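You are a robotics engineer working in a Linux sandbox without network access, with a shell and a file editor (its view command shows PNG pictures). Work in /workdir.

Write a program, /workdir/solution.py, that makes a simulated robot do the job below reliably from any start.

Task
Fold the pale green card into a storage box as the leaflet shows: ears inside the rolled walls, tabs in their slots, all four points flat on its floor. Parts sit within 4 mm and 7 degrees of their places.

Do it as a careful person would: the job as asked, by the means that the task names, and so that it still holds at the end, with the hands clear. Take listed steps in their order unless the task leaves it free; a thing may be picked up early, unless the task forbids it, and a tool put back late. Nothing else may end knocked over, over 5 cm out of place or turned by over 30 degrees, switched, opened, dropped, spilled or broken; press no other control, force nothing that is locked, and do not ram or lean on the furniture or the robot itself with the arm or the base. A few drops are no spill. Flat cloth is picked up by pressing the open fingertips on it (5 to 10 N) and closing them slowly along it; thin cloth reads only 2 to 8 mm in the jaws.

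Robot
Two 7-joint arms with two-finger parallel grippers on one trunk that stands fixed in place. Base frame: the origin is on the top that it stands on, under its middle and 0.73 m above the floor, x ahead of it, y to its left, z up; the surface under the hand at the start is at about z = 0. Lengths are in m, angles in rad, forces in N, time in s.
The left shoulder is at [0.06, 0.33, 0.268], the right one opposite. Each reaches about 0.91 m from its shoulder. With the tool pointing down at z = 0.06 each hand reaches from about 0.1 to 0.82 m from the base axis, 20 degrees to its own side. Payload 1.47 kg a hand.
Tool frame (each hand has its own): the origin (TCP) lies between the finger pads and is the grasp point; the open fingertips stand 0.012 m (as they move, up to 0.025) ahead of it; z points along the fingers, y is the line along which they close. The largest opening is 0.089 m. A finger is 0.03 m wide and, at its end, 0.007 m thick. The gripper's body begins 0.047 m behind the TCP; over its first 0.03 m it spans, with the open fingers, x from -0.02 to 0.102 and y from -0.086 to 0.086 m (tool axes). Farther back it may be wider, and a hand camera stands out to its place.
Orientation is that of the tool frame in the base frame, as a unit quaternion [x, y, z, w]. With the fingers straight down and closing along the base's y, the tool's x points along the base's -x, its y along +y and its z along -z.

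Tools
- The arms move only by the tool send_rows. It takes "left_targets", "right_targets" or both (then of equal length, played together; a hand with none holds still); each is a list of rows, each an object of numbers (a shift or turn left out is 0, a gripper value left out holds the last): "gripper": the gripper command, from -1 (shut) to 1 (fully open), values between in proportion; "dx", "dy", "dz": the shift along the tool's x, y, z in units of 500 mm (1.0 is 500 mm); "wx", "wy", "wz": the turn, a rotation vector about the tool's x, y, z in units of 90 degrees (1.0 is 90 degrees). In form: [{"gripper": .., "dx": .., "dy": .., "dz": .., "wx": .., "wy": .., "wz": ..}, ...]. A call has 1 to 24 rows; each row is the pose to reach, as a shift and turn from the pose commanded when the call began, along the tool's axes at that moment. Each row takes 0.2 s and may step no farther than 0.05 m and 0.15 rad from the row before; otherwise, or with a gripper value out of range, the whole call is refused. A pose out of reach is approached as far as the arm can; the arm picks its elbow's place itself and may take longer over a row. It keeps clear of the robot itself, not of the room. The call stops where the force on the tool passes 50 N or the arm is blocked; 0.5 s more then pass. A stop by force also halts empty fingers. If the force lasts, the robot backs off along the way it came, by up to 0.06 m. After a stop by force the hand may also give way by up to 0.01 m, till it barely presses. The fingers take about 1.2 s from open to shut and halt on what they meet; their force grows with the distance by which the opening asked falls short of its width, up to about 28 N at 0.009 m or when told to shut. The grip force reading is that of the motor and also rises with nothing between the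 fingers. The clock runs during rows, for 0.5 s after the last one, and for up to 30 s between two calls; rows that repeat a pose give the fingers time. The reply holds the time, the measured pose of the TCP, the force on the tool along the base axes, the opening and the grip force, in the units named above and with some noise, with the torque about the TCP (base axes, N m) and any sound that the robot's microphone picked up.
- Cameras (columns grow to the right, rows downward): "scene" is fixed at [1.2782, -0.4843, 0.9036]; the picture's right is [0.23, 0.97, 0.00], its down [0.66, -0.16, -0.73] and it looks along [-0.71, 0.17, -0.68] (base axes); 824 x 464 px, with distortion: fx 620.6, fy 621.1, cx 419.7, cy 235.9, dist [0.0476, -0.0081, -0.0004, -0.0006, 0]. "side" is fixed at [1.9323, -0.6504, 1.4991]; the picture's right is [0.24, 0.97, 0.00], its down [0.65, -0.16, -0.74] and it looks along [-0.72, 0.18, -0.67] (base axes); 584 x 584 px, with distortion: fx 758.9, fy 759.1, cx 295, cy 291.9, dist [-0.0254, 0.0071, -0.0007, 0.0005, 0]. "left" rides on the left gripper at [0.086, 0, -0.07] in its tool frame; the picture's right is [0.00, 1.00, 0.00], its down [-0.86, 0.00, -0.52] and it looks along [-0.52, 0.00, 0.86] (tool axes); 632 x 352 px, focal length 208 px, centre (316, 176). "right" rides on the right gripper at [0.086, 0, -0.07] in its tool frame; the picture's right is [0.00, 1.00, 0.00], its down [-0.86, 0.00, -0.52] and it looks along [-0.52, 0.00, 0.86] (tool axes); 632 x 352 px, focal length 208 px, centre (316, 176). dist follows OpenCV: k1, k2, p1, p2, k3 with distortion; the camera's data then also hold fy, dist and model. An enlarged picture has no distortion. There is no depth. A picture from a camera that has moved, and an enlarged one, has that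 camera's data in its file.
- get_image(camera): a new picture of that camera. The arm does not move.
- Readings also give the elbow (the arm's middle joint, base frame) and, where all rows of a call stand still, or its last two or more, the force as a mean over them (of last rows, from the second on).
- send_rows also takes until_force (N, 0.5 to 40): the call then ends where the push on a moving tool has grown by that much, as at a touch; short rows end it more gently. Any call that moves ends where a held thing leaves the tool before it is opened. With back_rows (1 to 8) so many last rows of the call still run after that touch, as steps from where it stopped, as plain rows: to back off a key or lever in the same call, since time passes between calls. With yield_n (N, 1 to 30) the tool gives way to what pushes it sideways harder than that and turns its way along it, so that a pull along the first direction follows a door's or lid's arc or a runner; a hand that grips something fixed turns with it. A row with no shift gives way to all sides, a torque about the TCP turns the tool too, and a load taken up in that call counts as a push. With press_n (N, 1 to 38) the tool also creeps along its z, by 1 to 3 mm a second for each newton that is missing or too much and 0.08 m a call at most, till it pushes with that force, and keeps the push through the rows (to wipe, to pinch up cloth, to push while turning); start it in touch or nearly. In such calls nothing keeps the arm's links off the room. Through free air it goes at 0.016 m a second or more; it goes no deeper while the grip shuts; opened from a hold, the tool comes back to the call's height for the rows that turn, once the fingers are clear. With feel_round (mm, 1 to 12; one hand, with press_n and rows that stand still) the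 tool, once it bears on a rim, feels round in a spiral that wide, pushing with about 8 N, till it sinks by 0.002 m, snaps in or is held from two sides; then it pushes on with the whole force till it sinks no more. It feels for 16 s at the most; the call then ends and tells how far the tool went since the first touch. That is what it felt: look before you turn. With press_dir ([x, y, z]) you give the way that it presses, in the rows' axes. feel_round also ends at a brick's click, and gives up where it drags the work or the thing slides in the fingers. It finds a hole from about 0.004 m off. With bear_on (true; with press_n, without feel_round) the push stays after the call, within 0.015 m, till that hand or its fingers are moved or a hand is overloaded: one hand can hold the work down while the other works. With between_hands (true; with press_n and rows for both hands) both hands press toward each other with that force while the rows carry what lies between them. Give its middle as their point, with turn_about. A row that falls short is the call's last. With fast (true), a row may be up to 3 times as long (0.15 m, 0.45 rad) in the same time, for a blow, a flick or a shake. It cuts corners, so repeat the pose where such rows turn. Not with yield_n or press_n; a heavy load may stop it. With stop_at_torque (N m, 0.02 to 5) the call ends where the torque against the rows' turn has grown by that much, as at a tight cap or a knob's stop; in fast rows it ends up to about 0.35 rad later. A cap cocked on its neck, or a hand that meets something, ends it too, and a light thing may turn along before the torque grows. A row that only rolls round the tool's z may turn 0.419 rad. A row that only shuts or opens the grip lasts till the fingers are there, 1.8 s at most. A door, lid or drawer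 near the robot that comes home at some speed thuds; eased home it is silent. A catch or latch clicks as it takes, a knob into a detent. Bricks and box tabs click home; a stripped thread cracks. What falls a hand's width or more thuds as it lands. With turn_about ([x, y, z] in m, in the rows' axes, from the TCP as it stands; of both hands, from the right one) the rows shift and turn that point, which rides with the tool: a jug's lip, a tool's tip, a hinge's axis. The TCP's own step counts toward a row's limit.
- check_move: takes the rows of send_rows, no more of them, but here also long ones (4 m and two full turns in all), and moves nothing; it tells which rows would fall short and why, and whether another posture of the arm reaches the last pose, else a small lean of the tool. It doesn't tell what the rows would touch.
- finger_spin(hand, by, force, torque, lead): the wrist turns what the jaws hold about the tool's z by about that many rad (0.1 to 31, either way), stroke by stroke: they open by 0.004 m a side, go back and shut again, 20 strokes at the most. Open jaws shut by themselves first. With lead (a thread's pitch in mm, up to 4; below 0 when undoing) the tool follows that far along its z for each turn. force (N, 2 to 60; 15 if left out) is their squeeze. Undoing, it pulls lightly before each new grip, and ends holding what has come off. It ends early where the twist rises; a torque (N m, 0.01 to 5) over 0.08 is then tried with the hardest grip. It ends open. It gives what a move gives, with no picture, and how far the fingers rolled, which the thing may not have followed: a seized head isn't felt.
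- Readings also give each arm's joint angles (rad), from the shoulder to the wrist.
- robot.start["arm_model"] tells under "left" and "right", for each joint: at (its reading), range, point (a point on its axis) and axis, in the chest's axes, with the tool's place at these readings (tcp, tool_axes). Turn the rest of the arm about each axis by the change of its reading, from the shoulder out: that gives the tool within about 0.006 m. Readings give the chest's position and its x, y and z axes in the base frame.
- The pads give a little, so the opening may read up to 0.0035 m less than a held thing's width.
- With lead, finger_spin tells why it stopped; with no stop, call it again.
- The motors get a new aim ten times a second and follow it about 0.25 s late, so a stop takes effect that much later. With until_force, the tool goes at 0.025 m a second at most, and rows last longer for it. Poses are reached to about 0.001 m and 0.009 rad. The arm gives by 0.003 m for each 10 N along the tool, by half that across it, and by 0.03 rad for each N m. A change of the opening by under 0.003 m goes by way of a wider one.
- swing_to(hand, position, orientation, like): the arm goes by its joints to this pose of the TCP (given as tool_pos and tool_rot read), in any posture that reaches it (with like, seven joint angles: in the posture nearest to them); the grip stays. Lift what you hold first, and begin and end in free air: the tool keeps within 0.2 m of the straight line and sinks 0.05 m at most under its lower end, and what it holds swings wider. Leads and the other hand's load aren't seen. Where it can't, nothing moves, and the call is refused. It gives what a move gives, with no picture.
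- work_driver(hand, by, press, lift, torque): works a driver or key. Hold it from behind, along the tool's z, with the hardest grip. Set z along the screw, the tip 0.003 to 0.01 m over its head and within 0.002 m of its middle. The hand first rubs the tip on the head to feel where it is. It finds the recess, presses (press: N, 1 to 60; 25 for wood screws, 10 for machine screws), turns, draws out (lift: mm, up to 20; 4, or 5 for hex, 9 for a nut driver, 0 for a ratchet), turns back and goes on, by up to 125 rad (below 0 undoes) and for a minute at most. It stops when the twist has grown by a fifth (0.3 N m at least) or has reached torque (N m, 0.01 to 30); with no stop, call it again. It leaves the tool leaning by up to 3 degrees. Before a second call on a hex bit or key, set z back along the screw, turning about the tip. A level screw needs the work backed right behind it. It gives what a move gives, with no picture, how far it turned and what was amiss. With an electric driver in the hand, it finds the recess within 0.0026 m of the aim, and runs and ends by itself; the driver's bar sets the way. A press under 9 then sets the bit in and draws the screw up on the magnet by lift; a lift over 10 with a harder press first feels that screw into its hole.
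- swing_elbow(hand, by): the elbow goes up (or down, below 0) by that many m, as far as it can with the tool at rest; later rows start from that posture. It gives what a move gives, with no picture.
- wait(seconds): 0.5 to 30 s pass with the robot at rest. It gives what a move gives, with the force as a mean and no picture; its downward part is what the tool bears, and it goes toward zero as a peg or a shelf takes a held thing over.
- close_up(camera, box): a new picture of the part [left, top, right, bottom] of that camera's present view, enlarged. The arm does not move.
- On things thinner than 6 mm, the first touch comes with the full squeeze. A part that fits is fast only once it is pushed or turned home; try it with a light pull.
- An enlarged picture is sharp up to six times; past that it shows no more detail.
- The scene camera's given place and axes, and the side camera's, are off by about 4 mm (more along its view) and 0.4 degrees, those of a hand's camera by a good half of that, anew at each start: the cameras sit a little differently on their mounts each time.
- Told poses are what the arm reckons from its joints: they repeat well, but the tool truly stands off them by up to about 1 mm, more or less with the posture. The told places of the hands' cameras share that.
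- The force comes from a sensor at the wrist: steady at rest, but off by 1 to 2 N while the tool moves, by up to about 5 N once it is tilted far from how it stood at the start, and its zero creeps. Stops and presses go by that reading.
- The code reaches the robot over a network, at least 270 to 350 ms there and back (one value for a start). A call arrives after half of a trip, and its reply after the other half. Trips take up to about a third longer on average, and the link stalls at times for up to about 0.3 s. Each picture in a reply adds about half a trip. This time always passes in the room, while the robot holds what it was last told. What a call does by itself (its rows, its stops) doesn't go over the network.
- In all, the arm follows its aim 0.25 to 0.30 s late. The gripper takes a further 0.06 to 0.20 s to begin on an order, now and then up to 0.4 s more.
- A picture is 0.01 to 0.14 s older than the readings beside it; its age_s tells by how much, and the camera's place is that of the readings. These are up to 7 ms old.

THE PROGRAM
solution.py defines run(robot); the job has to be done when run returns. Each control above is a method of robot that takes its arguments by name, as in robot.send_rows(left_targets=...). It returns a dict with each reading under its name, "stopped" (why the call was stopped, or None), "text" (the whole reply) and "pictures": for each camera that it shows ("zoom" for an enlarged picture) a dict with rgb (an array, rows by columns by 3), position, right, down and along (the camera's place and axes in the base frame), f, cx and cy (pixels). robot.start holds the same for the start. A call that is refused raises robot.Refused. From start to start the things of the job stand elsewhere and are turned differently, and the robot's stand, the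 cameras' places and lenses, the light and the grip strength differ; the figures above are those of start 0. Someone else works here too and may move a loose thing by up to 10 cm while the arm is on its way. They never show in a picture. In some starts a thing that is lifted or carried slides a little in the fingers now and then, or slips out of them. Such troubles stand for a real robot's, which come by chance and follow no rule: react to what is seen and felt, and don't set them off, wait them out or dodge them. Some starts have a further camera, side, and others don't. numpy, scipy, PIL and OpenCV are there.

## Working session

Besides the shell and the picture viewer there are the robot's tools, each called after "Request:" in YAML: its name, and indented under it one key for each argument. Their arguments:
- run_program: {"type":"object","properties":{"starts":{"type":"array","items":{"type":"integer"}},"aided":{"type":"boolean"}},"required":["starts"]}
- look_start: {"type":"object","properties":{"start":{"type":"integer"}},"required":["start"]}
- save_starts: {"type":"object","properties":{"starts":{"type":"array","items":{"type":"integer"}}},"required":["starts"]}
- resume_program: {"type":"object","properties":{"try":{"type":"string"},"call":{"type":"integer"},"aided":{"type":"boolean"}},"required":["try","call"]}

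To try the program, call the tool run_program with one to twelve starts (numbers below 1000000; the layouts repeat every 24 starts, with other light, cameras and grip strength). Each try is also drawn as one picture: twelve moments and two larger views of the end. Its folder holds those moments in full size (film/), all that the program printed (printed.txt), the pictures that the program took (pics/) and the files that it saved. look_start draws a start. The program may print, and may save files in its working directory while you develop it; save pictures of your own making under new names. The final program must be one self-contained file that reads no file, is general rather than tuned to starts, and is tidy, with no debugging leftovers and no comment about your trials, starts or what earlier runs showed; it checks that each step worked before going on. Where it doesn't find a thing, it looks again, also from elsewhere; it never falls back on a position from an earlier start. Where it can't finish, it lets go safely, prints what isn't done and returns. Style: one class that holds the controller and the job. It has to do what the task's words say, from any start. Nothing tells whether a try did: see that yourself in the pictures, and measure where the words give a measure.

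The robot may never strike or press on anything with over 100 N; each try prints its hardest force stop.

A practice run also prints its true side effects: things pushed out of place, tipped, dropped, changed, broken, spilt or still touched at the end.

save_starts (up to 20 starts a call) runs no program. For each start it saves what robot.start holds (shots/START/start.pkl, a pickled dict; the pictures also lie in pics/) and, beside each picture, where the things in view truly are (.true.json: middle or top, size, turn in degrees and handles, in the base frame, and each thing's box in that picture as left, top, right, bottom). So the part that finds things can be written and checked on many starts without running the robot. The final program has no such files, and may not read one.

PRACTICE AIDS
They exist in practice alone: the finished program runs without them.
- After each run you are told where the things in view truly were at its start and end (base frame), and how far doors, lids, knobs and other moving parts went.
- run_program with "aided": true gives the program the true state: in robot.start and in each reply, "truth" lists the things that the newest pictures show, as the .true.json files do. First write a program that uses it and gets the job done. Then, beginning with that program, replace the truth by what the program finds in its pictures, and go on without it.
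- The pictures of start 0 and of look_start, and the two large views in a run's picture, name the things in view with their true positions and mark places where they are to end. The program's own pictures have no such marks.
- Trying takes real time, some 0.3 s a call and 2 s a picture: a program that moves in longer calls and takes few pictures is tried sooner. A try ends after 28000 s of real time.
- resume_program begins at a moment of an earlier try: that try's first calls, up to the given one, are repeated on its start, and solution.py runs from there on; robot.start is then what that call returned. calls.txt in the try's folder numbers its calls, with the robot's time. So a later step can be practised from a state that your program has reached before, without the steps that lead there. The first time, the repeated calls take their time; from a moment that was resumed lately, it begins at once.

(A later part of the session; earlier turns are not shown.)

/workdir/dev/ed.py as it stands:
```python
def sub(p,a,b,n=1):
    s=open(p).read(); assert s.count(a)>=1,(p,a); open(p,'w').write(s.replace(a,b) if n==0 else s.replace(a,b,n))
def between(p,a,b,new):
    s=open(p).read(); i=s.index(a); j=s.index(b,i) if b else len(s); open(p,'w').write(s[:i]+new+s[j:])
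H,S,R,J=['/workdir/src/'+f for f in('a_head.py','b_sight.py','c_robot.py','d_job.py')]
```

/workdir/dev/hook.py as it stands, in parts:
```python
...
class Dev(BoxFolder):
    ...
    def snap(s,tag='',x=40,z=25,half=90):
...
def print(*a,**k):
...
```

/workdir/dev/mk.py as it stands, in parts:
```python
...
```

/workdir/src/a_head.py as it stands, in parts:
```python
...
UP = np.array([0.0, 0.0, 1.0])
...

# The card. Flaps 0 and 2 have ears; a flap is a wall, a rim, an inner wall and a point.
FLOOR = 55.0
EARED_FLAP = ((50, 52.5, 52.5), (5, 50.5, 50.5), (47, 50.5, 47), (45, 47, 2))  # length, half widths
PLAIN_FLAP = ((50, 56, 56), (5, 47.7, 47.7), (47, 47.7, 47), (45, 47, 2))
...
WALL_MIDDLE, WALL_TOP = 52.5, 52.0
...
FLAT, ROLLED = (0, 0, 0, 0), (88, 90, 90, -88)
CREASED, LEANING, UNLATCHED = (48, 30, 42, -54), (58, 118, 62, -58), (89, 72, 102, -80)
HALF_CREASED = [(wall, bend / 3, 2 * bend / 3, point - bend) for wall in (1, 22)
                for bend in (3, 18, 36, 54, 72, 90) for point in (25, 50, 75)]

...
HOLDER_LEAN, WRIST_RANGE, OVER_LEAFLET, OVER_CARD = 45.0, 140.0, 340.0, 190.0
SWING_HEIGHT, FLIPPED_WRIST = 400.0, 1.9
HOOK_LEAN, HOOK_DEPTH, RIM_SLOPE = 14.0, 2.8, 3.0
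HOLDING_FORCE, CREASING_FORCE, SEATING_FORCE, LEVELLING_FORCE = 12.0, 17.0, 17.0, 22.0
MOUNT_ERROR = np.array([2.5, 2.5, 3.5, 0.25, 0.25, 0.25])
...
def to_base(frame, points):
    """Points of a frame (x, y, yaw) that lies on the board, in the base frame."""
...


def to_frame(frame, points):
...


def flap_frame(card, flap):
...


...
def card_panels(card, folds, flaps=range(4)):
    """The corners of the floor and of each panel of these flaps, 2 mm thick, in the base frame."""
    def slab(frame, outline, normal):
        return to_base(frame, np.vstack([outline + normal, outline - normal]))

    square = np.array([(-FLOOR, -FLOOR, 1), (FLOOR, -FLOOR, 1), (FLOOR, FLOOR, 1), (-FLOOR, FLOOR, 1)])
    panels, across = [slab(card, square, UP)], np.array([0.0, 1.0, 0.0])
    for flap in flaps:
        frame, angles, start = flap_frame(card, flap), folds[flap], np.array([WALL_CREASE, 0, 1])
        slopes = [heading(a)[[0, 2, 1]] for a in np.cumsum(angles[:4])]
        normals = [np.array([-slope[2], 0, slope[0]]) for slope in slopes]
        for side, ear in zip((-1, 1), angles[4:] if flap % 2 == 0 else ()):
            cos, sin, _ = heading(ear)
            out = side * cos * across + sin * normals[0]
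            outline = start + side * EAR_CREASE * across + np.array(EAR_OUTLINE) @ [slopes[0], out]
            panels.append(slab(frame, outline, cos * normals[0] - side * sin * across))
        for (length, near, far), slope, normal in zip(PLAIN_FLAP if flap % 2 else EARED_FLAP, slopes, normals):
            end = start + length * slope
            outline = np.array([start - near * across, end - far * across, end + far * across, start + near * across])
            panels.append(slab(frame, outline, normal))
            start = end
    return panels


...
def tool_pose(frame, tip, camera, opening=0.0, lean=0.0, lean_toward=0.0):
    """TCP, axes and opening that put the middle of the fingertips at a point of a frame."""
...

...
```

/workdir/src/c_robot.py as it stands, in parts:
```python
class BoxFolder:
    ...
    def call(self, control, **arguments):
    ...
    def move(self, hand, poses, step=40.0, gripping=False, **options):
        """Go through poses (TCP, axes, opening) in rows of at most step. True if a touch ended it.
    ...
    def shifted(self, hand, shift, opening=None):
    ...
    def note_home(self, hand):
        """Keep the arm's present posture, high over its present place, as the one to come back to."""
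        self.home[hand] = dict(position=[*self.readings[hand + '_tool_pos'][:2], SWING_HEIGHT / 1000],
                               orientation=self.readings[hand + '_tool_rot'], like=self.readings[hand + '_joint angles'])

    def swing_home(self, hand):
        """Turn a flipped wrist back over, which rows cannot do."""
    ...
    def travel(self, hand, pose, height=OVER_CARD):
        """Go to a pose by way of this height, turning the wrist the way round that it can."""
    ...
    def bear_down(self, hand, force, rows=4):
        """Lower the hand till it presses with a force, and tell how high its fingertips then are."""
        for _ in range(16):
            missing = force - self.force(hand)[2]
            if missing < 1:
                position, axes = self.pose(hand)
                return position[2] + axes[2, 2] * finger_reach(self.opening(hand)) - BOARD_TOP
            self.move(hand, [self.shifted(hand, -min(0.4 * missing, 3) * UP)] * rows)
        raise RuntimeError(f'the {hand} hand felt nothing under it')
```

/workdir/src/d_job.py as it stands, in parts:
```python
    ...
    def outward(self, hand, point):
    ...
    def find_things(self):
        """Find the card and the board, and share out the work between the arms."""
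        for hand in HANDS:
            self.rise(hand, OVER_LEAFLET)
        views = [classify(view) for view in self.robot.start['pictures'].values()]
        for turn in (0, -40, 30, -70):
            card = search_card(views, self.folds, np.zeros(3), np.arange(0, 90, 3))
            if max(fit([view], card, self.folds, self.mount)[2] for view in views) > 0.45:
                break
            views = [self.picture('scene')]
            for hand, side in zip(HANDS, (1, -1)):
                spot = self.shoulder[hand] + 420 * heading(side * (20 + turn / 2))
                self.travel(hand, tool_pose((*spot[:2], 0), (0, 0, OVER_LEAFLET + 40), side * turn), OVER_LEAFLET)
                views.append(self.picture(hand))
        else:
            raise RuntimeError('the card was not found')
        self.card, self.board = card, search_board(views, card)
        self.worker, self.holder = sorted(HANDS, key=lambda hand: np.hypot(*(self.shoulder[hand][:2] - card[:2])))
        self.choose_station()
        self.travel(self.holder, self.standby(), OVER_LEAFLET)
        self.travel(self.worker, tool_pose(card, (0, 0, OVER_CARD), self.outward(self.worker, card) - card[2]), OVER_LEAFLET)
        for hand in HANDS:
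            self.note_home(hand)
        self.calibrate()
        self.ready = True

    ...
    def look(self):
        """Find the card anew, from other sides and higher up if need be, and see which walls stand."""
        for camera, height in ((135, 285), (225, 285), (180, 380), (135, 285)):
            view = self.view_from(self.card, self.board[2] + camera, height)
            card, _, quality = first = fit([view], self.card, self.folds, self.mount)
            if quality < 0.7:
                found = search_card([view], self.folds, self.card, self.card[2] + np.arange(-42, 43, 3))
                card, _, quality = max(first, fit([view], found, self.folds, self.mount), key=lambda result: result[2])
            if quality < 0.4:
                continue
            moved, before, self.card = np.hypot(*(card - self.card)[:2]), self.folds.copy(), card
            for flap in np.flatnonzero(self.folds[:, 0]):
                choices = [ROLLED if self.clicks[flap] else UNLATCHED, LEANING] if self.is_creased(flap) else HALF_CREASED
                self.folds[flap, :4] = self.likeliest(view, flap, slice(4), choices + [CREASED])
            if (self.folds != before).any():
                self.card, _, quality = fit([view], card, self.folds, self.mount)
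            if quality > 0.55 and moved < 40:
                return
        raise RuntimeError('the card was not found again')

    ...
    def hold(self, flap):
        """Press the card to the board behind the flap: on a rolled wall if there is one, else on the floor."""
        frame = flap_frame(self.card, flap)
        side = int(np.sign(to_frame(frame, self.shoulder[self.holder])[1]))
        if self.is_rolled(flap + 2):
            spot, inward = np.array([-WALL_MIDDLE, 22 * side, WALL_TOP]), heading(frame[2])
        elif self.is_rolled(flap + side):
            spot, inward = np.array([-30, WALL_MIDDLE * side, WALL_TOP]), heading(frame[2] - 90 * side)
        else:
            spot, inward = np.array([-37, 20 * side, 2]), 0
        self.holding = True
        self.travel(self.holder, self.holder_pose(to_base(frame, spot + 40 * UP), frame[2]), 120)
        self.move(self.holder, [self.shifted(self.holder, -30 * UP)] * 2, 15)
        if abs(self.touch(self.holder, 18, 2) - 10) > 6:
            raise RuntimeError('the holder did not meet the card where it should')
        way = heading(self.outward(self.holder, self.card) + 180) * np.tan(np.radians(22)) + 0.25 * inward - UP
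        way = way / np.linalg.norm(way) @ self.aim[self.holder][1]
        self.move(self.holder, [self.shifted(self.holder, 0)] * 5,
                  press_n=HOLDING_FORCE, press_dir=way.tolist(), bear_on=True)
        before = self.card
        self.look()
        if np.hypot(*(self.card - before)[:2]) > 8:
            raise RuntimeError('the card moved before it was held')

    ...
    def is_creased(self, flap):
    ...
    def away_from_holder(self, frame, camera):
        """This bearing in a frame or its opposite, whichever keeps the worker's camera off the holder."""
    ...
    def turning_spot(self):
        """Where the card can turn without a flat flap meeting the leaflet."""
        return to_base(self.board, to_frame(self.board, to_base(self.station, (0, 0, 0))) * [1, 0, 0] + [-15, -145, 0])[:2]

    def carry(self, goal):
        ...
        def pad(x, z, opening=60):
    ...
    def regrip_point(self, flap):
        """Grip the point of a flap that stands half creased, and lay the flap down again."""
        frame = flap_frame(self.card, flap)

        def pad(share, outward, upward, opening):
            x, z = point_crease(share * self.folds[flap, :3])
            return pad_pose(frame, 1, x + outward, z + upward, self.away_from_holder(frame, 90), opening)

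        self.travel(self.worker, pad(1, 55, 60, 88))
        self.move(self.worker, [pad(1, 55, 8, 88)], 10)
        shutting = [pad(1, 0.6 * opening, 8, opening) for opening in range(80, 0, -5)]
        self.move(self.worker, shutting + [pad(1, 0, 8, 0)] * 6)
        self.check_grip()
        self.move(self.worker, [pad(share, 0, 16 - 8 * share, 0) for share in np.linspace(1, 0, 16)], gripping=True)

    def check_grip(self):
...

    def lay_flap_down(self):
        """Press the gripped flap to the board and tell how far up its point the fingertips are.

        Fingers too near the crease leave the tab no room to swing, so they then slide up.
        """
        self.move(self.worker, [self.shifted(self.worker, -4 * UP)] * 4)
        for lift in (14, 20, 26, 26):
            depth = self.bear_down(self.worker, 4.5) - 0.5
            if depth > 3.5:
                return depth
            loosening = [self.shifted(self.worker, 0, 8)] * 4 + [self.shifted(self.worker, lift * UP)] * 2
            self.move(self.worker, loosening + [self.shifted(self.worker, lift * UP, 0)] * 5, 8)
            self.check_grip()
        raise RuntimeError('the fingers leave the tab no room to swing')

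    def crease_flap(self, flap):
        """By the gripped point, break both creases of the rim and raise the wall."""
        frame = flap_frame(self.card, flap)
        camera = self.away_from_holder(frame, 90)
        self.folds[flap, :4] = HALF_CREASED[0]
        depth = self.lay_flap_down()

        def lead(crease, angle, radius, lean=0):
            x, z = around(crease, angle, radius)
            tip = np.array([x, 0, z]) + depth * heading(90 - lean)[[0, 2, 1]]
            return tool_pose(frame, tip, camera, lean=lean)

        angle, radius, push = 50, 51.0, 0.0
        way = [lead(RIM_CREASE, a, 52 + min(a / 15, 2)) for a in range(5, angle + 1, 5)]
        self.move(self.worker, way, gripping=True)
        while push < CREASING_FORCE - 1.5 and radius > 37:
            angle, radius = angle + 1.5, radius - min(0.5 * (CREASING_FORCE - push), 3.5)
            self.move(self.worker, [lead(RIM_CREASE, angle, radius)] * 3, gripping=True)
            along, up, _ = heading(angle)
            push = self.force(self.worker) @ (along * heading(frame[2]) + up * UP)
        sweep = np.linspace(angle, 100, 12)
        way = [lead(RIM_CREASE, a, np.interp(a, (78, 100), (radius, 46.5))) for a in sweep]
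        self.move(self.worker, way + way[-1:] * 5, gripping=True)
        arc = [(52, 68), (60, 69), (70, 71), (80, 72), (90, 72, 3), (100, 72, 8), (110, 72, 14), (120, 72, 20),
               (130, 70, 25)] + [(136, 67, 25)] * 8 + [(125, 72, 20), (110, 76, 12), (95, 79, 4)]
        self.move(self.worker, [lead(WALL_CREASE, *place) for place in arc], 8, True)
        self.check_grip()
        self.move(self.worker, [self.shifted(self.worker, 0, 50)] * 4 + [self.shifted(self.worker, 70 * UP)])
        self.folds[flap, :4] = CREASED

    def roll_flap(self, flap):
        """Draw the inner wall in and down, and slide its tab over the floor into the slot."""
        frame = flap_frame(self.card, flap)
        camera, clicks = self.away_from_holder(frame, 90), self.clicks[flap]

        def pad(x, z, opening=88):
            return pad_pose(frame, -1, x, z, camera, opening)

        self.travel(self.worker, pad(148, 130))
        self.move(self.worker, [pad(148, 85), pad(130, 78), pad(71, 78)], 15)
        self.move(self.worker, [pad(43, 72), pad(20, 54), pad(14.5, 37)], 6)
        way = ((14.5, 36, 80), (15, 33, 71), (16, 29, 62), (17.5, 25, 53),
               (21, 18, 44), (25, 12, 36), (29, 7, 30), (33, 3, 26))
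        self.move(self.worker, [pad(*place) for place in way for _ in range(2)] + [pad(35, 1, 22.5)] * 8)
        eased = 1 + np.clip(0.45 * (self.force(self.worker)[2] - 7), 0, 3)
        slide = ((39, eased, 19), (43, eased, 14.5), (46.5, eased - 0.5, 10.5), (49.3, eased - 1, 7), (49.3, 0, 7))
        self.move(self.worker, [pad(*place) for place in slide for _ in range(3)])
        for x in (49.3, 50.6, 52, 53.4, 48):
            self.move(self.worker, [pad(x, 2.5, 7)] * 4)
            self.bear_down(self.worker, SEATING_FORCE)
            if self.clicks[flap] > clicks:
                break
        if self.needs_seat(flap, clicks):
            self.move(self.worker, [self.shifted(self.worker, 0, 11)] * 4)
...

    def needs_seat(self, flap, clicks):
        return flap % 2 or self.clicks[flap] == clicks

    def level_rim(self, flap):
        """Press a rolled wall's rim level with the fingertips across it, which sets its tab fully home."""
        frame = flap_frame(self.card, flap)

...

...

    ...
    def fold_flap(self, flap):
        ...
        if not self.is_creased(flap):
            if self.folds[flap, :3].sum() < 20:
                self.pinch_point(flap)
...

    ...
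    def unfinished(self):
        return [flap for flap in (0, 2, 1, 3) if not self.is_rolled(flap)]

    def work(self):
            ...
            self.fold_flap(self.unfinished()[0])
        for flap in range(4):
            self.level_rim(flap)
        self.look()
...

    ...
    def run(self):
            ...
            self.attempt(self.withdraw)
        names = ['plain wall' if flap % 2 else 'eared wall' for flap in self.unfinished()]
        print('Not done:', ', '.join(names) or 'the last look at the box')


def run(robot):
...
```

```bash
cd /workdir && grep -n "RIMS\|^seat" runs/063_start97/log.txt | tail -20; sed -n '/RIMS before/,/RIMS 22/p' runs/063_start97/log.txt | sed 's/ FH.*//; s/  */ /g' | grep -v snap | awk 'NR<140' | grep -v "tip \[.* \(1[0-9][0-9]\|2[0-9][0-9]\|[6-9][0-9]\)\.[0-9 ]*\] err" | cut -c1-130 | head -80
```

```text
119:seat 3.7 17
260:seat 3.7 16
355:seat 4.5 16
359:seat 3.6 20
449:seat 4.0 17
466:RIMS before 6 l:88.6,88.2,91.0 r:88.6,91.3,87.9 b:89.4,91.1,88.0 f:89.4,91.1,88.1
475:seat 51.2 16
484:seat 51.6 15
494:seat 51.2 14
504:seat 51.8 17
511:RIMS 15 l:89.3,95.5,83.7 r:88.5,96.7,82.4 b:89.4,91.3,87.9 f:89.4,91.0,88.2
521:seat 51.3 23
531:seat 51.4 22
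545:seat 50.0 22
557:seat 51.5 22
564:RIMS 22 l:91.2,93.3,85.8 r:88.7,96.5,82.6 b:89.4,92.3,86.8 f:89.4,91.1,88.1
573:seat 51.1 30
584:seat 51.4 31
618:seat 51.1 30
625:RIMS 30 l:91.2,93.3,85.8 r:89.3,95.9,83.3 b:89.4,95.5,83.6 f:89.4,92.6,86.6
RIMS before 6 l:88.6,88.2,91.0 r:88.6,91.3,87.9 b:89.4,91.1,88.0 f:89.4,91.1,88.1
 [433] l tip [ 0.3 52.8 59. ] err [ 0.3 0.2 -0. ] F [0.4 0.1 0.3] o 0.0
 [434] l tip [ 0.5 51.9 52.1] err [0. 0. 0.] F [0.1 0.1 0.9] o 0.0
 [435] l tip [ 0.7 51.8 51.6] err [ 0.8 -0.8 2.5] F [-0.9 2.7 7.9] o 0.0
 [436] l tip [ 0.6 51.9 51.2] err [ 0.7 -0.7 4.9] F [-2. 3.8 13.7] o 0.0
 [437] l tip [ 0.7 51.7 51.2] err [ 0.7 -0.9 5.5] F [-2. 3.4 13.6] o 0.0
 [438] l tip [ 0.8 50.8 51.2] err [ 0.8 -1.8 6. ] F [-2.6 4.2 16.2] o 0.0
seat 51.2 16
 [443] l tip [-53.2 0.4 59.1] err [-0.6 0.4 0.1] F [0.3 0.4 0.3] o 0.0
 [444] l tip [-52.6 -0. 52.2] err [0. 0. 0.] F [0.4 0.3 0.8] o 0.0
 [445] l tip [-52.5 -0.2 51.9] err [ 0.1 -0.2 2.7] F [-0.4 3.2 8.1] o 0.0
 [446] l tip [-51.6 -0.3 51.6] err [ 0.9 -0.4 5.2] F [-0.4 5.6 14.6] o 0.0
seat 51.6 15
 [451] l tip [ -0.6 -52.1 59.5] err [-0.6 0.5 0.5] F [0.4 0.1 0. ] o 0.0
 [452] l tip [ -0.6 -52.6 52.3] err [0. 0. 0.] F [0.2 0.3 0.6] o 0.0
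 [453] l tip [ -0.6 -54. 52. ] err [-0.7 -1.3 2.7] F [-0.8 0.5 6.3] o 0.0
 [454] l tip [ -0.3 -55.2 51.6] err [-0.3 -2.4 5.3] F [-2.2 0.5 11. ] o 0.0
 [455] l tip [ -0.1 -56.2 51.2] err [-0.2 -3.4 6.5] F [-3.1 0.2 14.4] o 0.0
seat 51.2 14
 [460] l tip [52.1 0.1 59.3] err [-0.3 0.1 0.3] F [0.2 0.3 0.2] o 0.0
 [461] l tip [53.2 0.4 52.5] err [0. 0. 0.] F [0.1 0.3 0.5] o 0.0
 [462] l tip [53.3 0.2 52.2] err [0.8 0.2 2.7] F [0.6 3.2 7.7] o 0.0
 [463] l tip [54.4 0. 51.8] err [1.9 0. 5.2] F [-0.6 5. 13.5] o 0.0
 [464] l tip [54.6 -0.3 51.8] err [ 2.1 -0.3 5.8] F [-0.4 6.4 16.6] o 0.0
seat 51.8 17
[470 t956] look q[1.0] [88. 88. 88. 88.] card [ 31.8 -98.1 -45. ] err [0.6 1.5 0.1] l:89,96,84,?,89,89 r:88,97,82,?,89,? b:89,91,8
RIMS 15 l:89.3,95.5,83.7 r:88.5,96.7,82.4 b:89.4,91.3,87.9 f:89.4,91.0,88.2
 [475] l tip [ 0.6 52.4 59. ] err [ 0.7 -0.2 -0. ] F [0.4 0. 0. ] o 0.0
 [476] l tip [ 0.7 52.2 51.7] err [0. 0. 0.] F [0.5 0.1 0.2] o 0.0
 [477] l tip [ 0.8 52. 51.4] err [ 0.9 -0.6 2.7] F [-0.7 3.2 8.3] o 0.0
 [478] l tip [ 0.8 51.4 51.1] err [ 0.8 -1.2 5.4] F [-1.7 4.3 15.9] o 0.0
 [479] l tip [ 0.8 49.9 51.3] err [ 0.8 -2.7 8. ] F [-3. 4.8 21. ] o 0.0
 [480] l tip [ 0.9 49.8 51.3] err [ 0.9 -2.8 8.4] F [-2.7 4.7 20.7] o 0.0
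 [481] l tip [ 0.9 49.6 51.3] err [ 0.9 -2.9 9. ] F [-2.3 5. 22.9] o 0.0
seat 51.3 23
 [486] l tip [-52.5 0. 58.8] err [-0. -0.1 -0.2] F [ 0.8 0. -0.2] o 0.0
 [487] l tip [-52.4 -0.6 52.1] err [0. 0. 0.] F [0.6 0.3 0.5] o 0.0
 [488] l tip [-52.3 -0.8 51.8] err [ 0.2 -0.9 2.7] F [-0.3 3.1 7.8] o 0.0
 [489] l tip [-51.6 -0.9 51.5] err [ 0.9 -1. 5.4] F [-0.6 5.4 16.2] o 0.0
 [490] l tip [-51.2 -1.1 51.4] err [ 1.3 -1.3 7.6] F [-1.5 7.6 22.3] o 0.0
seat 51.4 22
 [496] l tip [ 0.2 -52.8 51.6] err [0. 0. 0.] F [0.7 0.3 0.4] o 0.0
 [497] l tip [ 0.4 -54.1 51.6] err [ 0.4 -1.5 3. ] F [-0.5 0.7 6. ] o 0.0
 [498] l tip [ 0.6 -55.8 51.3] err [ 0.5 -3.1 5.7] F [-0.6 0.5 12. ] o 0.0
 [499] l tip [ 0.7 -57.2 51. ] err [ 0.6 -4.4 8.4] F [-1.9 0.1 16.4] o 0.0
 [500] l tip [ 1.2 -59.2 50.6] err [ 1.2 -6.3 10.2] F [-2.3 -0.8 19.3] o 0.0
 [501] l tip [ 1.7 -59.8 50.3] err [ 1.6 -6.8 11. ] F [-1.8 -1.3 21. ] o 0.0
 [502] l tip [ 1.8 -59.8 50.6] err [ 1.7 -6.8 11.7] F [-1.1 -1.5 20.6] o 0.0
 [503] l tip [ 2. -60.8 50. ] err [ 1.8 -7.8 11.7] F [ 0.4 -2.2 21.8] o 0.0
seat 50.0 22
 [508] l tip [52.8 -0.2 58.8] err [ 0.4 -0.1 -0.2] F [ 0.4 0. -0.1] o 0.0
 [509] l tip [53.4 -0.1 52.3] err [0. 0. 0.] F [0.5 0.1 0.4] o 0.0
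 [510] l tip [53.4 -0.3 52. ] err [ 0.9 -0.2 2.7] F [1.1 2.9 7.2] o 0.0
 [511] l tip [53.6 -0.7 51.6] err [ 1.2 -0.7 5.3] F [-0.4 6.7 16. ] o 0.0
 [512] l tip [54. -1.1 51.5] err [ 1.5 -1. 7.6] F [-0.3 7.1 20.6] o 0.0
 [513] l tip [54.5 -1.4 51.6] err [ 1.9 -1.2 8.3] F [-0.3 6.6 20.2] o 0.0
 [514] l tip [54.9 -1.9 51.5] err [ 2.3 -1.6 8.9] F [-0.4 6.4 22.4] o 0.0
seat 51.5 22
[520 t1049] look q[1.0] [88. 88. 88. 88.] card [ 29. -98.8 -45.2] err [1.1 1.2 0.1] l:91,93,86,?,?,89 r:89,96,83,?,89,89 b:89,92,8
RIMS 22 l:91.2,93.3,85.8 r:88.7,96.5,82.6 b:89.4,92.3,86.8 f:89.4,91.1,88.1
```

```bash
cd /workdir && mkdir -p bak/063 && cp src/*.py bak/063/ && python - <<'E'
exec(open('dev/ed.py').read())
sub(H,"SEATING_FORCE, LEVELLING_FORCE = 12.0, 17.0, 17.0, 22.0","SEATING_FORCE, LEVELLING_FORCE = 12.0, 17.0, 17.0, 20.0")
sub(J,"if self.needs_seat(flap, clicks):","if flap in PLAIN or self.clicks[flap] == clicks:")
between(J,"    def needs_seat","    def level_rim","")
sub(J,'''"""Press a rolled wall's rim level with the fingertips across it, which sets its tab fully home."""''','''"""Press a plain wall's rim level, since the ears inside may keep its tab from going fully home."""''')
sub(J,"""        for flap in range(4):
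            self.level_rim(flap)""","""        for flap in PLAIN:
            self.level_rim(flap)""")
sub(J,"for flap in (0, 2, 1, 3) if","for flap in EARED + PLAIN if")
sub(J,"['plain wall' if flap % 2 else","['plain wall' if flap in PLAIN else")
sub(H,"# The card. Flaps 0 and 2 have ears; a flap is a wall, a rim, an inner wall and a point.\nFLOOR = 55.0","# The card. Two of its four flaps have ears; a flap is a wall, a rim, an inner wall and a point.\nEARED, PLAIN = (0, 2), (1, 3)\nFLOOR = 55.0")
sub(H,"if flap % 2 == 0 else ()","if flap in EARED else ()")
sub(H,"zip(PLAIN_FLAP if flap % 2 else EARED_FLAP, slopes, normals)","zip(EARED_FLAP if flap in EARED else PLAIN_FLAP, slopes, normals)")
between(J,"    def lay_flap_down","    def crease_flap",'''    def lay_flap_down(self):
        """Press the gripped flap to the board and tell how far up its point the fingertips are.

        Fingers very near the crease leave the tab little room to swing, so they first slide up.
        """
        self.move(self.worker, [self.shifted(self.worker, -4 * UP)] * 4)
        depth = self.bear_down(self.worker, 4.5) - 0.5
        for lift in (14, 20):
            if depth < 3.5:
                loosening = [self.shifted(self.worker, 0, 8)] * 4 + [self.shifted(self.worker, lift * UP)] * 2
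                self.move(self.worker, loosening + [self.shifted(self.worker, lift * UP, 0)] * 5, 8)
                self.check_grip()
                depth = self.bear_down(self.worker, 4.5) - 0.5
        return depth

''')
sub(R,"for _ in range(16):","for _ in range(24):")
sub(J,"""        self.travel(self.worker, pad(1, 55, 60, 88))
        self.move(self.worker, [pad(1, 55, 8, 88)], 10)
        shutting = [pad(1, 0.6 * opening, 8, opening) for opening in range(80, 0, -5)]
        self.move(self.worker, shutting + [pad(1, 0, 8, 0)] * 6)
        self.check_grip()
        self.move(self.worker, [pad(share, 0, 16 - 8 * share, 0) for share in np.linspace(1, 0, 16)], gripping=True)
""","""        self.travel(self.worker, pad(1, 55, 60, 88))
        self.move(self.worker, [pad(1, 55, 12, 88)], 10)
        shutting = [pad(1, 0.6 * opening, 12, opening) for opening in range(80, 0, -5)]
        self.move(self.worker, shutting + [pad(1, 0, 12, 0)] * 6)
        self.check_grip()
        self.move(self.worker, [pad(share, 0, 20 - 8 * share, 0) for share in np.linspace(1, 0, 16)], gripping=True)
""")
sub(J,"if self.folds[flap, :3].sum() < 20:","if self.folds[flap, :3].sum() < 20 and self.folds[flap, 3] < 55:")
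sub(H,"for point in (25, 50, 75)]","for point in (25, 50, 75, 100)]")
E
awk 'length>120{print FILENAME": "FNR": "length}' src/*.py; grep -h "half" runs/063_start52/log.txt runs/063_start34/log.txt runs/063_start60/log.txt runs/061_start28/log.txt | sed 's/card \[.*err \[[^]]*\]//' | cut -c1-190
```

```text
src/c_robot.py: 89: 121
src/d_job.py: 34: 125
src/d_job.py: 73: 122
src/d_job.py: 179: 123
src/d_job.py: 429: 122
[88 t192] look q[0.94, 0.94] [1. 0. 0. 0.] half [ 1.  6. 12. 57.]  l:0,12,3,53,82,83
[96 t207] look q[0.86] [1. 0. 0. 0.] half [ 1.  6. 12. 57.]  l:0,?,?,?,82,83
[312 t627] look q[0.94, 0.94] [88.  0.  1.  0.] half [ 1. 12. 24. 39.]  l:89,91,88,-87,82,83 r:1,18,8,52,82,83
[320 t643] look q[0.84] [88.  0.  1.  0.] half [ 1. 12. 24. 39.]  l:90,91,88,-89,82,83 r:1,?,?,?,82,83
[420 t846] look q[0.99, 0.99] [88.  1. 88.  0.] half [ 1. 18. 36. 21.]  l:91,91,89,-90,82,83 r:89,94,85,-88,82,83 f:0,?,39,16
[428 t862] look q[0.91] [88.  1. 88.  0.] half [ 1. 18. 36. 21.]  l:91,91,89,-90,82,83 r:89,94,85,-88,82,83
[501 t1005] look q[1.0, 1.0] [88.  1. 88.  0.] half [ 1.  6. 12. 57.]  l:90,90,89,-88,81,82 r:90,94,85,-88,82,83
[509 t1020] look q[0.92] [88.  1. 88.  0.] half [ 1.  6. 12. 57.]  l:90,90,89,-88,81,82 r:90,94,85,-88,82,83
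[543 t1086] look q[1.0] [88.  1. 88.  0.] half [ 1.  6. 12. 57.]  l:89,90,89,-88,81,82 r:88,94,85,-87,82,83
[551 t1101] look q[0.92] [88.  1. 88.  0.] half [ 1.  6. 12. 57.]  l:89,90,89,-88,81,82 r:88,94,85,-87,82,83
[585 t1167] look q[0.99, 0.98] [88.  1. 88.  0.] half [ 1.  1.  2. 72.]  l:89,90,89,-87,81,82 r:88,94,85,-87,82,83
[593 t1183] look q[0.93, 0.93] [88.  1. 88.  0.] half [ 1. 18. 36. 21.]  l:89,90,89,-87,81,82 r:88,94,85,-87,82,83
[607 t1221] look q[0.99, 0.99] [88.  1. 88.  0.] half [ 1.  1.  2. 72.]  l:89,90,89,-87,81,82 r:89,94,85,-88,82,83
[615 t1236] look q[0.93, 0.93] [88.  1. 88.  0.] half [ 1.  6. 12. 57.]  l:88,90,89,-87,81,82 r:89,94,85,-88,82,83
[102 t231] look q[0.95, 0.95] [1. 0. 0. 0.] half [ 1. 18. 36. 21.]  l:0,15,45,16,82,84
[110 t247] look q[0.9] [1. 0. 0. 0.] half [ 1. 18. 36. 21.]  l:0,?,?,?,82,84
[177 t390] look q[0.94, 0.95] [1. 0. 0. 0.] half [ 1.  6. 12. 57.]  l:0,8,5,48,82,84
[185 t407] look q[0.89] [1. 0. 0. 0.] half [ 1.  6. 12. 57.]  l:0,?,?,?,82,84
[270 t573] look q[0.95, 0.95] [1. 0. 0. 0.] half [ 1.  6. 12. 57.]  l:1,11,10,48,82,84
[278 t590] look q[0.9] [1. 0. 0. 0.] half [ 1.  6. 12. 57.]  l:1,?,?,?,82,84
[364 t756] look q[0.95, 0.95] [1. 0. 0. 0.] half [ 1.  1.  2. 47.]  l:0,8,4,49,82,84
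[372 t772] look q[0.91, 0.91] [1. 0. 0. 0.] half [ 1.  6. 12. 57.]  l:0,?,?,?,82,84
[456 t936] look q[0.96, 0.96] [1. 0. 0. 0.] half [ 1.  1.  2. 47.]  l:0,8,4,49,81,84
[464 t953] look q[0.92] [1. 0. 0. 0.] half [ 1.  1.  2. 47.]  l:0,?,?,?,81,84
[549 t1119] look q[0.95, 0.95] [1. 0. 0. 0.] half [ 1.  1.  2. 47.]  l:0,8,4,49,81,84
[557 t1135] look q[0.92] [1. 0. 0. 0.] half [ 1.  1.  2. 47.]  l:0,?,?,?,81,84
[794 t1622] look q[0.95, 0.97] [88.  0. 22.  0.] half [22. 24. 48.  3.]  l:88,89,90,-86,81,83 r:31,17,45,4,82,84
[802 t1639] look q[0.87] [88.  0. 22.  0.] half [22. 24. 48.  3.]  l:89,89,90,-88,81,83 r:31,?,?,4,82,84
[117 t252] look q[0.98, 0.98] [1. 0. 0. 0.] half [ 1.  1.  2. 47.]  l:0,0,0,?,81,84
[125 t267] look q[0.92] [1. 0. 0. 0.] half [ 1.  1.  2. 47.]  l:0,?,?,?,81,84
[406 t840] look q[0.99, 0.99] [88.  1. 88.  0.] half [ 1.  1.  2. 47.]  l:90,94,86,-89,81,84 r:90,93,86,-89,80,81 f:0,2,?,?
[414 t856] look q[0.91] [88.  1. 88.  0.] half [ 1.  1.  2. 47.]  l:90,94,86,-89,81,84 r:91,93,86,-90,80,81
[550 t1126] look q[1.0, 1.0] [88. 88. 88.  1.] half [ 1.  6. 12. 57.]  l:89,93,86,?,81,89 r:90,93,86,-89,89,81 f:89,92,87,-88
[558 t1142] look q[0.89] [88. 88. 88.  1.] half [ 1.  6. 12. 57.]  l:89,93,86,-88,81,90 r:90,93,86,-89,90,? f:90,92,87,-89
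[593 t1210] look q[1.0, 1.0] [88. 88. 88.  1.] half [ 1.  1.  2. 72.]  l:89,93,86,?,81,89 r:90,93,86,-88,89,81 f:89,92,87,-88
[601 t1226] look q[0.88] [88. 88. 88.  1.] half [ 1.  1.  2. 72.]  l:89,93,86,-88,81,90 r:90,93,86,-88,89,? f:90,92,87,-89
[108 t244] look q[0.95, 0.95] [1. 0. 0. 0.] half [ 1.  1.  2. 47.]  l:0,10,2,50,83,80
[116 t259] look q[0.85, 0.85] [1. 0. 0. 0.] half [ 1.  6. 12. 57.]  l:0,?,?,?,83,80
[158 t340] look q[0.97, 0.97] [1. 0. 0. 0.] half [ 1.  1.  2. 47.]  l:0,9,0,51,83,80
[166 t356] look q[0.87] [1. 0. 0. 0.] half [ 1.  1.  2. 47.]  l:0,?,?,?,83,80
[346 t718] look q[0.95, 0.95] [88.  0.  1.  0.] half [ 1. 12. 24. 39.]  l:88,91,88,-87,82,80 r:2,16,9,51,82,83
[354 t734] look q[0.81] [88.  0.  1.  0.] half [ 1. 12. 24. 39.]  l:90,91,88,-89,82,80 r:2,?,?,?,82,83
[462 t951] look q[1.0, 1.0] [88.  1. 88.  0.] half [ 1. 18. 36. 21.]  l:91,90,89,-90,82,79 r:92,93,86,-91,82,83 f:0,?,39,15
[470 t966] look q[0.94] [88.  1. 88.  0.] half [ 1. 18. 36. 21.]  l:91,90,89,-90,82,79 r:92,93,86,-91,82,83
[587 t1206] look q[1.0, 1.0] [88. 88. 88. 22.] half [22. 18. 36. -4.]  l:88,90,89,?,83,89 r:90,91,88,?,89,83 b:?,?,40,5 f:89,89,90,?
[595 t1221] look q[0.86] [88. 88. 88. 22.] half [22. 18. 36. -4.]  l:88,90,89,-87,83,91 r:90,91,88,-88,90,? f:90,89,90,-89
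```

```bash
cd /workdir && python - <<'E'
exec(open('dev/ed.py').read())
sub(R,"""        self.home[hand] = dict(position=[*self.readings[hand + '_tool_pos'][:2], SWING_HEIGHT / 1000],
                               orientation=self.readings[hand + '_tool_rot'], like=self.readings[hand + '_joint angles'])
""","""        self.home[hand] = dict(position=[*self.readings[hand + '_tool_pos'][:2], SWING_HEIGHT / 1000],
                               orientation=self.readings[hand + '_tool_rot'],
                               like=self.readings[hand + '_joint angles'])
""")
sub(J,"""        self.travel(self.worker, tool_pose(card, (0, 0, OVER_CARD), self.outward(self.worker, card) - card[2]), OVER_LEAFLET)
""","""        over_card = tool_pose(card, (0, 0, OVER_CARD), self.outward(self.worker, card) - card[2])
        self.travel(self.worker, over_card, OVER_LEAFLET)
""")
sub(J,"""                choices = [ROLLED if self.clicks[flap] else UNLATCHED, LEANING] if self.is_creased(flap) else HALF_CREASED
""","""                upright = ROLLED if self.clicks[flap] else UNLATCHED
                choices = [upright, LEANING] if self.is_creased(flap) else HALF_CREASED
""")
sub(J,"""        return to_base(self.board, to_frame(self.board, to_base(self.station, (0, 0, 0))) * [1, 0, 0] + [-15, -145, 0])[:2]
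""","""        along = to_frame(self.board, to_base(self.station, (0, 0, 0)))[0]
        return to_base(self.board, (along - 15, -145, 0))[:2]
""")
sub(J,"""        frame = flap_frame(self.card, flap)

        def finger(height):
            return tool_pose(frame, (WALL_MIDDLE, 0, WALL_TOP + height), self.away_from_holder(frame, 0), lean=-RIM_SLOPE)
""","""        frame = flap_frame(self.card, flap)
        camera = self.away_from_holder(frame, 0)

        def finger(height):
            return tool_pose(frame, (WALL_MIDDLE, 0, WALL_TOP + height), camera, lean=-RIM_SLOPE)
""")
E
awk 'length>120{print FILENAME": "FNR": "length}' src/*.py
cat > dev/m7.py <<'E'
LAY={0: (0.513, -0.325), 1: (0.385, 0.436), 2: (0.512, -0.332), 3: (0.519, -0.34), 4: (0.4, 0.457), 5: (0.525, -0.328), 6: (0.514, -0.325), 7: (0.515, -0.316), 8: (0.525, -0.328), 9: (0.417, 0.476), 10: (0.385, 0.438), 11: (0.499, -0.318), 12: (0.526, -0.318), 13: (0.401, 0.444), 14: (0.529, -0.314), 15: (0.52, -0.322), 16: (0.326, 0.427), 17: (0.567, -0.343), 18: (0.529, -0.325), 19: (0.367, 0.455), 20: (0.511, -0.322), 21: (0.532, -0.355), 22: (0.555, -0.271), 23: (0.38, 0.469)}

SLIP={4:'a-c-',10:'c--b',12:'-c-a',13:'b-d-',21:'-d-c',11:'e-f-'}
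MISHAPS=6
def rims(s):
    c=s.call('get_image',camera='scene'); a=dict(s.seen); s.call('get_image',camera=s.worker); a.update(s.seen)
    return ' '.join(k[0]+':'+','.join('%.1f'%a[f'{k} {p}']['now'] if f'{k} {p}' in a else '?' for p in ('wall','rim','inner wall')) for k in ('left','right','back','front'))
def main(s):
    tr=s.robot.start['truth']; tr=tr.get('things',tr) if isinstance(tr,dict) else tr
    c=[t for t in tr if t['name']=='pale green storage box'][0]['centre']
    lay=min(LAY,key=lambda k:np.hypot(LAY[k][0]-c[0],LAY[k][1]-c[1])); print({'layout':lay})
    if lay in SLIP:
        todo=dict(zip((0,2,1,3),SLIP[lay])); move=s.move
        def slipping(hand,poses,step=40.0,gripping=False,**o):
            k=todo.get(s.flap); n=len(poses); cut=None
            if gripping and s.snapping and k:
                cut={('e',10):6,('a',10):10,('b',17):1,('c',17):17,('d',20):4,('f',20):6}.get((k,n))
            if cut is None: return move(hand,poses,step,gripping,**o)
            del todo[s.flap]; move(hand,poses[:cut],step,gripping,**o); move(hand,[s.shifted(hand,0,14)]*3+[s.shifted(hand,45*UP,14)])
            raise RuntimeError('SLIP '+k)
        s.move=slipping
    level=s.level_rim
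    def lv(flap):
        if flap==1: print('RIMS before',rims(s))
        level(flap)
    s.level_rim=lv
    s.run()
    print('RIMS after',rims(s))
    s.snap('end',0,25,70)
E
python dev/mk.py dev dev/m7.py
```

```text
1107 lines
```

Request:
run_program:
  starts: [76,58,84,85,45,59,71,88,67,44,39,50]
  aided: true

```text
start 76: the program ran to its end; ended at 1153 s after 561 calls; force stops 0; side effects: none; picture: runs/064_start76/film.png
truly, at the start (base frame, m): pale green storage box middle [0.4, 0.457, 0.01], turned -93.0 degrees; pale green storage box left wall middle [0.405, 0.537, 0.01], turned to -0.0 degrees (shut 90.0, open 0.0); pale green storage box back wall middle [0.48, 0.453, 0.01], turned to -0.0 degrees (shut 90.0, open 0.0); pale green storage box left near ear middle [0.477, 0.533, 0.01], turned to -0.0 degrees (shut 90.0, open 0.0); pale green storage box left rim middle [0.406, 0.565, 0.01], turned to -0.0 degrees (shut 90.0, open 0.0); pale green storage box back rim middle [0.507, 0.451, 0.01], turned to -0.0 degrees (shut 90.0, open 0.0); pale green storage box front wall middle [0.32, 0.462, 0.01], turned to -0.0 degrees (shut 90.0, open 0.0); pale green storage box left far ear middle [0.333, 0.541, 0.01], turned to -0.0 degrees (shut 90.0, open 0.0); pale green storage box left inner wall middle [0.408, 0.591, 0.01], turned to -0.0 degrees (shut 90.0, open 0.0); pale green storage box right wall middle [0.395, 0.377, 0.01], turned to -0.0 degrees (shut 90.0, open 0.0); storage box board middle [0.455, 0.396, 0.005], turned -138.0 degrees; storage box leaflet middle [0.565, 0.272, 0.142], turned -138.0 degrees; pale green storage box back inner wall middle [0.534, 0.45, 0.01], turned to -0.0 degrees (shut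 90.0, open 0.0); pale green storage box right far ear middle [0.467, 0.374, 0.01], turned to -0.0 degrees (shut 90.0, open 0.0); pale green storage box front rim middle [0.293, 0.464, 0.01], turned to -0.0 degrees (shut 90.0, open 0.0); pale green storage box right rim middle [0.394, 0.35, 0.01], turned to -0.0 degrees (shut 90.0, open 0.0)
truly, at the end (base frame, m): pale green storage box middle [0.365, 0.442, 0.01], turned -3.0 degrees; pale green storage box left rim middle [0.311, 0.445, 0.06], turned to 89.4 degrees (shut 90.0, open 0.0); pale green storage box front rim middle [0.362, 0.389, 0.06], turned to 92.3 degrees (shut 90.0, open 0.0); pale green storage box back rim middle [0.368, 0.495, 0.06], turned to 92.6 degrees (shut 90.0, open 0.0); pale green storage box right rim middle [0.418, 0.439, 0.06], turned to 92.2 degrees (shut 90.0, open 0.0); pale green storage box left inner wall middle [0.314, 0.445, 0.036], turned to 89.7 degrees (shut 90.0, open 0.0); pale green storage box front inner wall middle [0.362, 0.392, 0.036], turned to 86.8 degrees (shut 90.0, open 0.0); pale green storage box back inner wall middle [0.367, 0.492, 0.036], turned to 86.6 degrees (shut 90.0, open 0.0); pale green storage box right inner wall middle [0.415, 0.439, 0.036], turned to 86.9 degrees (shut 90.0, open 0.0); pale green storage box left wall middle [0.309, 0.445, 0.035], turned to 88.8 degrees (shut 90.0, open 0.0); pale green storage box front wall middle [0.362, 0.387, 0.035], turned to 89.4 degrees (shut 90.0, open 0.0); pale green storage box back wall middle [0.368, 0.497, 0.035], turned to 89.4 degrees (shut 90.0, open 0.0); pale green storage box right wall middle [0.42, 0.439, 0.035], turned to 88.8 degrees (shut 90.0, open 0.0); pale green storage box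 left far ear middle [0.326, 0.391, 0.035], turned to 89.4 degrees (shut 90.0, open 0.0); pale green storage box left near ear middle [0.332, 0.497, 0.035], turned to 89.4 degrees (shut 90.0, open 0.0); pale green storage box right near ear middle [0.398, 0.387, 0.035], turned to 89.4 degrees (shut 90.0, open 0.0)
truly, parts that move: pale green storage box left wall turns from 90 (shut) to 0 (open) degrees: -0 at the start, -0.3 to 92.2 on the way, 88.8 at the end; pale green storage box back wall turns from 90 (shut) to 0 (open) degrees: -0 at the start, -0.3 to 90.5 on the way, 89.4 at the end; pale green storage box left near ear turns from 90 (shut) to 0 (open) degrees: -0 at the start, -0 to 143.9 on the way, 89.4 at the end; pale green storage box left rim turns from 90 (shut) to 0 (open) degrees: -0 at the start, -0.1 to 95.4 on the way, 89.4 at the end; pale green storage box back rim turns from 90 (shut) to 0 (open) degrees: -0 at the start, -0.1 to 95.7 on the way, 92.6 at the end; pale green storage box front wall turns from 90 (shut) to 0 (open) degrees: -0 at the start, -0.3 to 90.5 on the way, 89.4 at the end; pale green storage box left far ear turns from 90 (shut) to 0 (open) degrees: -0 at the start, -0 to 144 on the way, 89.4 at the end; pale green storage box left inner wall turns from 90 (shut) to 0 (open) degrees: -0 at the start, -1.6 to 113.8 on the way, 89.7 at the end
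{'layout': 4}
[85] !! crease_flap: SLIP a
[85] !! fold_flap: SLIP a
Trouble: SLIP a
[346] !! crease_flap: SLIP c
[346] !! fold_flap: SLIP c
Trouble: SLIP c
RIMS before l:88.8,89.5,89.7 r:88.8,92.3,86.9 b:89.4,92.3,86.9 f:89.4,91.3,87.8
The box is folded: all four walls stand and their tabs have clicked home.
RIMS after l:88.8,89.4,89.7 r:88.8,92.2,86.9 b:89.4,92.6,86.6 f:89.4,92.3,86.8
END 561 l:89,89,90,?,89,89 r:89,92,87,?,89,? b:89,93,87,? f:89,92,87,? [88. 88. 88. 88.]

start 58: the program ran to its end; ended at 1535 s after 762 calls; force stops 0; side effects: none; picture: runs/064_start58/film.png
truly, at the start (base frame, m): pale green storage box middle [0.385, 0.438, 0.01], turned -91.0 degrees; pale green storage box left wall middle [0.386, 0.518, 0.01], turned to -0.0 degrees (shut 90.0, open 0.0); pale green storage box back wall middle [0.465, 0.437, 0.01], turned to -0.0 degrees (shut 90.0, open 0.0); pale green storage box left near ear middle [0.458, 0.516, 0.01], turned to -0.0 degrees (shut 90.0, open 0.0); pale green storage box left rim middle [0.386, 0.545, 0.01], turned to -0.0 degrees (shut 90.0, open 0.0); pale green storage box back rim middle [0.492, 0.436, 0.01], turned to -0.0 degrees (shut 90.0, open 0.0); pale green storage box front wall middle [0.305, 0.439, 0.01], turned to -0.0 degrees (shut 90.0, open 0.0); pale green storage box left far ear middle [0.314, 0.518, 0.01], turned to -0.0 degrees (shut 90.0, open 0.0); pale green storage box left inner wall middle [0.386, 0.571, 0.01], turned to -0.0 degrees (shut 90.0, open 0.0); pale green storage box right wall middle [0.384, 0.358, 0.01], turned to -0.0 degrees (shut 90.0, open 0.0); storage box board middle [0.442, 0.379, 0.005], turned -136.0 degrees; pale green storage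 box right far ear middle [0.456, 0.357, 0.01], turned to -0.0 degrees (shut 90.0, open 0.0); pale green storage box back inner wall middle [0.519, 0.436, 0.01], turned to -0.0 degrees (shut 90.0, open 0.0); pale green storage box front rim middle [0.277, 0.439, 0.01], turned to -0.0 degrees (shut 90.0, open 0.0); pale green storage box right rim middle [0.383, 0.33, 0.01], turned to -0.0 degrees (shut 90.0, open 0.0); pale green storage box right near ear middle [0.312, 0.359, 0.01], turned to -0.0 degrees (shut 90.0, open 0.0)
truly, at the end (base frame, m): pale green storage box middle [0.352, 0.426, 0.01], turned -2.0 degrees; pale green storage box left rim middle [0.299, 0.428, 0.06], turned to 86.3 degrees (shut 90.0, open 0.0); pale green storage box back rim middle [0.354, 0.479, 0.06], turned to 92.6 degrees (shut 90.0, open 0.0); pale green storage box front rim middle [0.35, 0.373, 0.06], turned to 92.3 degrees (shut 90.0, open 0.0); pale green storage box right rim middle [0.406, 0.423, 0.06], turned to 90.6 degrees (shut 90.0, open 0.0); pale green storage box left inner wall middle [0.302, 0.428, 0.037], turned to 92.8 degrees (shut 90.0, open 0.0); pale green storage box back inner wall middle [0.354, 0.476, 0.036], turned to 86.5 degrees (shut 90.0, open 0.0); pale green storage box front inner wall middle [0.35, 0.376, 0.036], turned to 86.8 degrees (shut 90.0, open 0.0); pale green storage box right inner wall middle [0.403, 0.424, 0.036], turned to 88.6 degrees (shut 90.0, open 0.0); pale green storage box left wall middle [0.297, 0.428, 0.035], turned to 88.8 degrees (shut 90.0, open 0.0); pale green storage box back wall middle [0.355, 0.481, 0.035], turned to 89.4 degrees (shut 90.0, open 0.0); pale green storage box front wall middle [0.35, 0.37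, 0.035], turned to 89.4 degrees (shut 90.0, open 0.0); pale green storage box right wall middle [0.408, 0.423, 0.035], turned to 88.8 degrees (shut 90.0, open 0.0); pale green storage box left near ear middle [0.318, 0.48, 0.035], turned to 89.4 degrees (shut 90.0, open 0.0); pale green storage box left far ear middle [0.314, 0.374, 0.035], turned to 89.4 degrees (shut 90.0, open 0.0); pale green storage box right far ear middle [0.391, 0.477, 0.035], turned to 89.4 degrees (shut 90.0, open 0.0)
truly, parts that move: pale green storage box left wall turns from 90 (shut) to 0 (open) degrees: -0 at the start, -0.3 to 92.3 on the way, 88.8 at the end; pale green storage box back wall turns from 90 (shut) to 0 (open) degrees: -0 at the start, -4.8 to 90.5 on the way, 89.4 at the end; pale green storage box left near ear turns from 90 (shut) to 0 (open) degrees: -0 at the start, -0 to 145.6 on the way, 89.4 at the end; pale green storage box left rim turns from 90 (shut) to 0 (open) degrees: -0 at the start, -0.1 to 95.8 on the way, 86.3 at the end; pale green storage box back rim turns from 90 (shut) to 0 (open) degrees: -0 at the start, -0.1 to 95.1 on the way, 92.6 at the end; pale green storage box front wall turns from 90 (shut) to 0 (open) degrees: -0 at the start, -0.3 to 90.5 on the way, 89.4 at the end; pale green storage box left far ear turns from 90 (shut) to 0 (open) degrees: -0 at the start, -0 to 146.5 on the way, 89.4 at the end; pale green storage box left inner wall turns from 90 (shut) to 0 (open) degrees: -0 at the start, -2.1 to 117.9 on the way, 92.8 at the end
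{'layout': 10}
[118] !! crease_flap: SLIP c
[118] !! fold_flap: SLIP c
Trouble: SLIP c
[238] !! fold_flap: a wall does not stand with its tab in the slot
Trouble: a wall does not stand with its tab in the slot
[629] !! crease_flap: SLIP b
[629] !! fold_flap: SLIP b
Trouble: SLIP b
RIMS before l:88.8,86.3,92.8 r:88.8,90.6,88.6 b:89.4,92.2,87.0 f:89.4,92.3,86.8
The box is folded: all four walls stand and their tabs have clicked home.
RIMS after l:88.8,86.3,92.8 r:88.8,90.6,88.6 b:89.4,92.6,86.5 f:89.4,92.3,86.8
END 762 l:89,86,93,?,89,89 r:89,91,89,?,?,89 b:89,93,86,? f:89,92,87,? [88. 88. 88. 88.]

start 84: the program ran to its end; ended at 1394 s after 685 calls; force stops 0; side effects: none; picture: runs/064_start84/film.png
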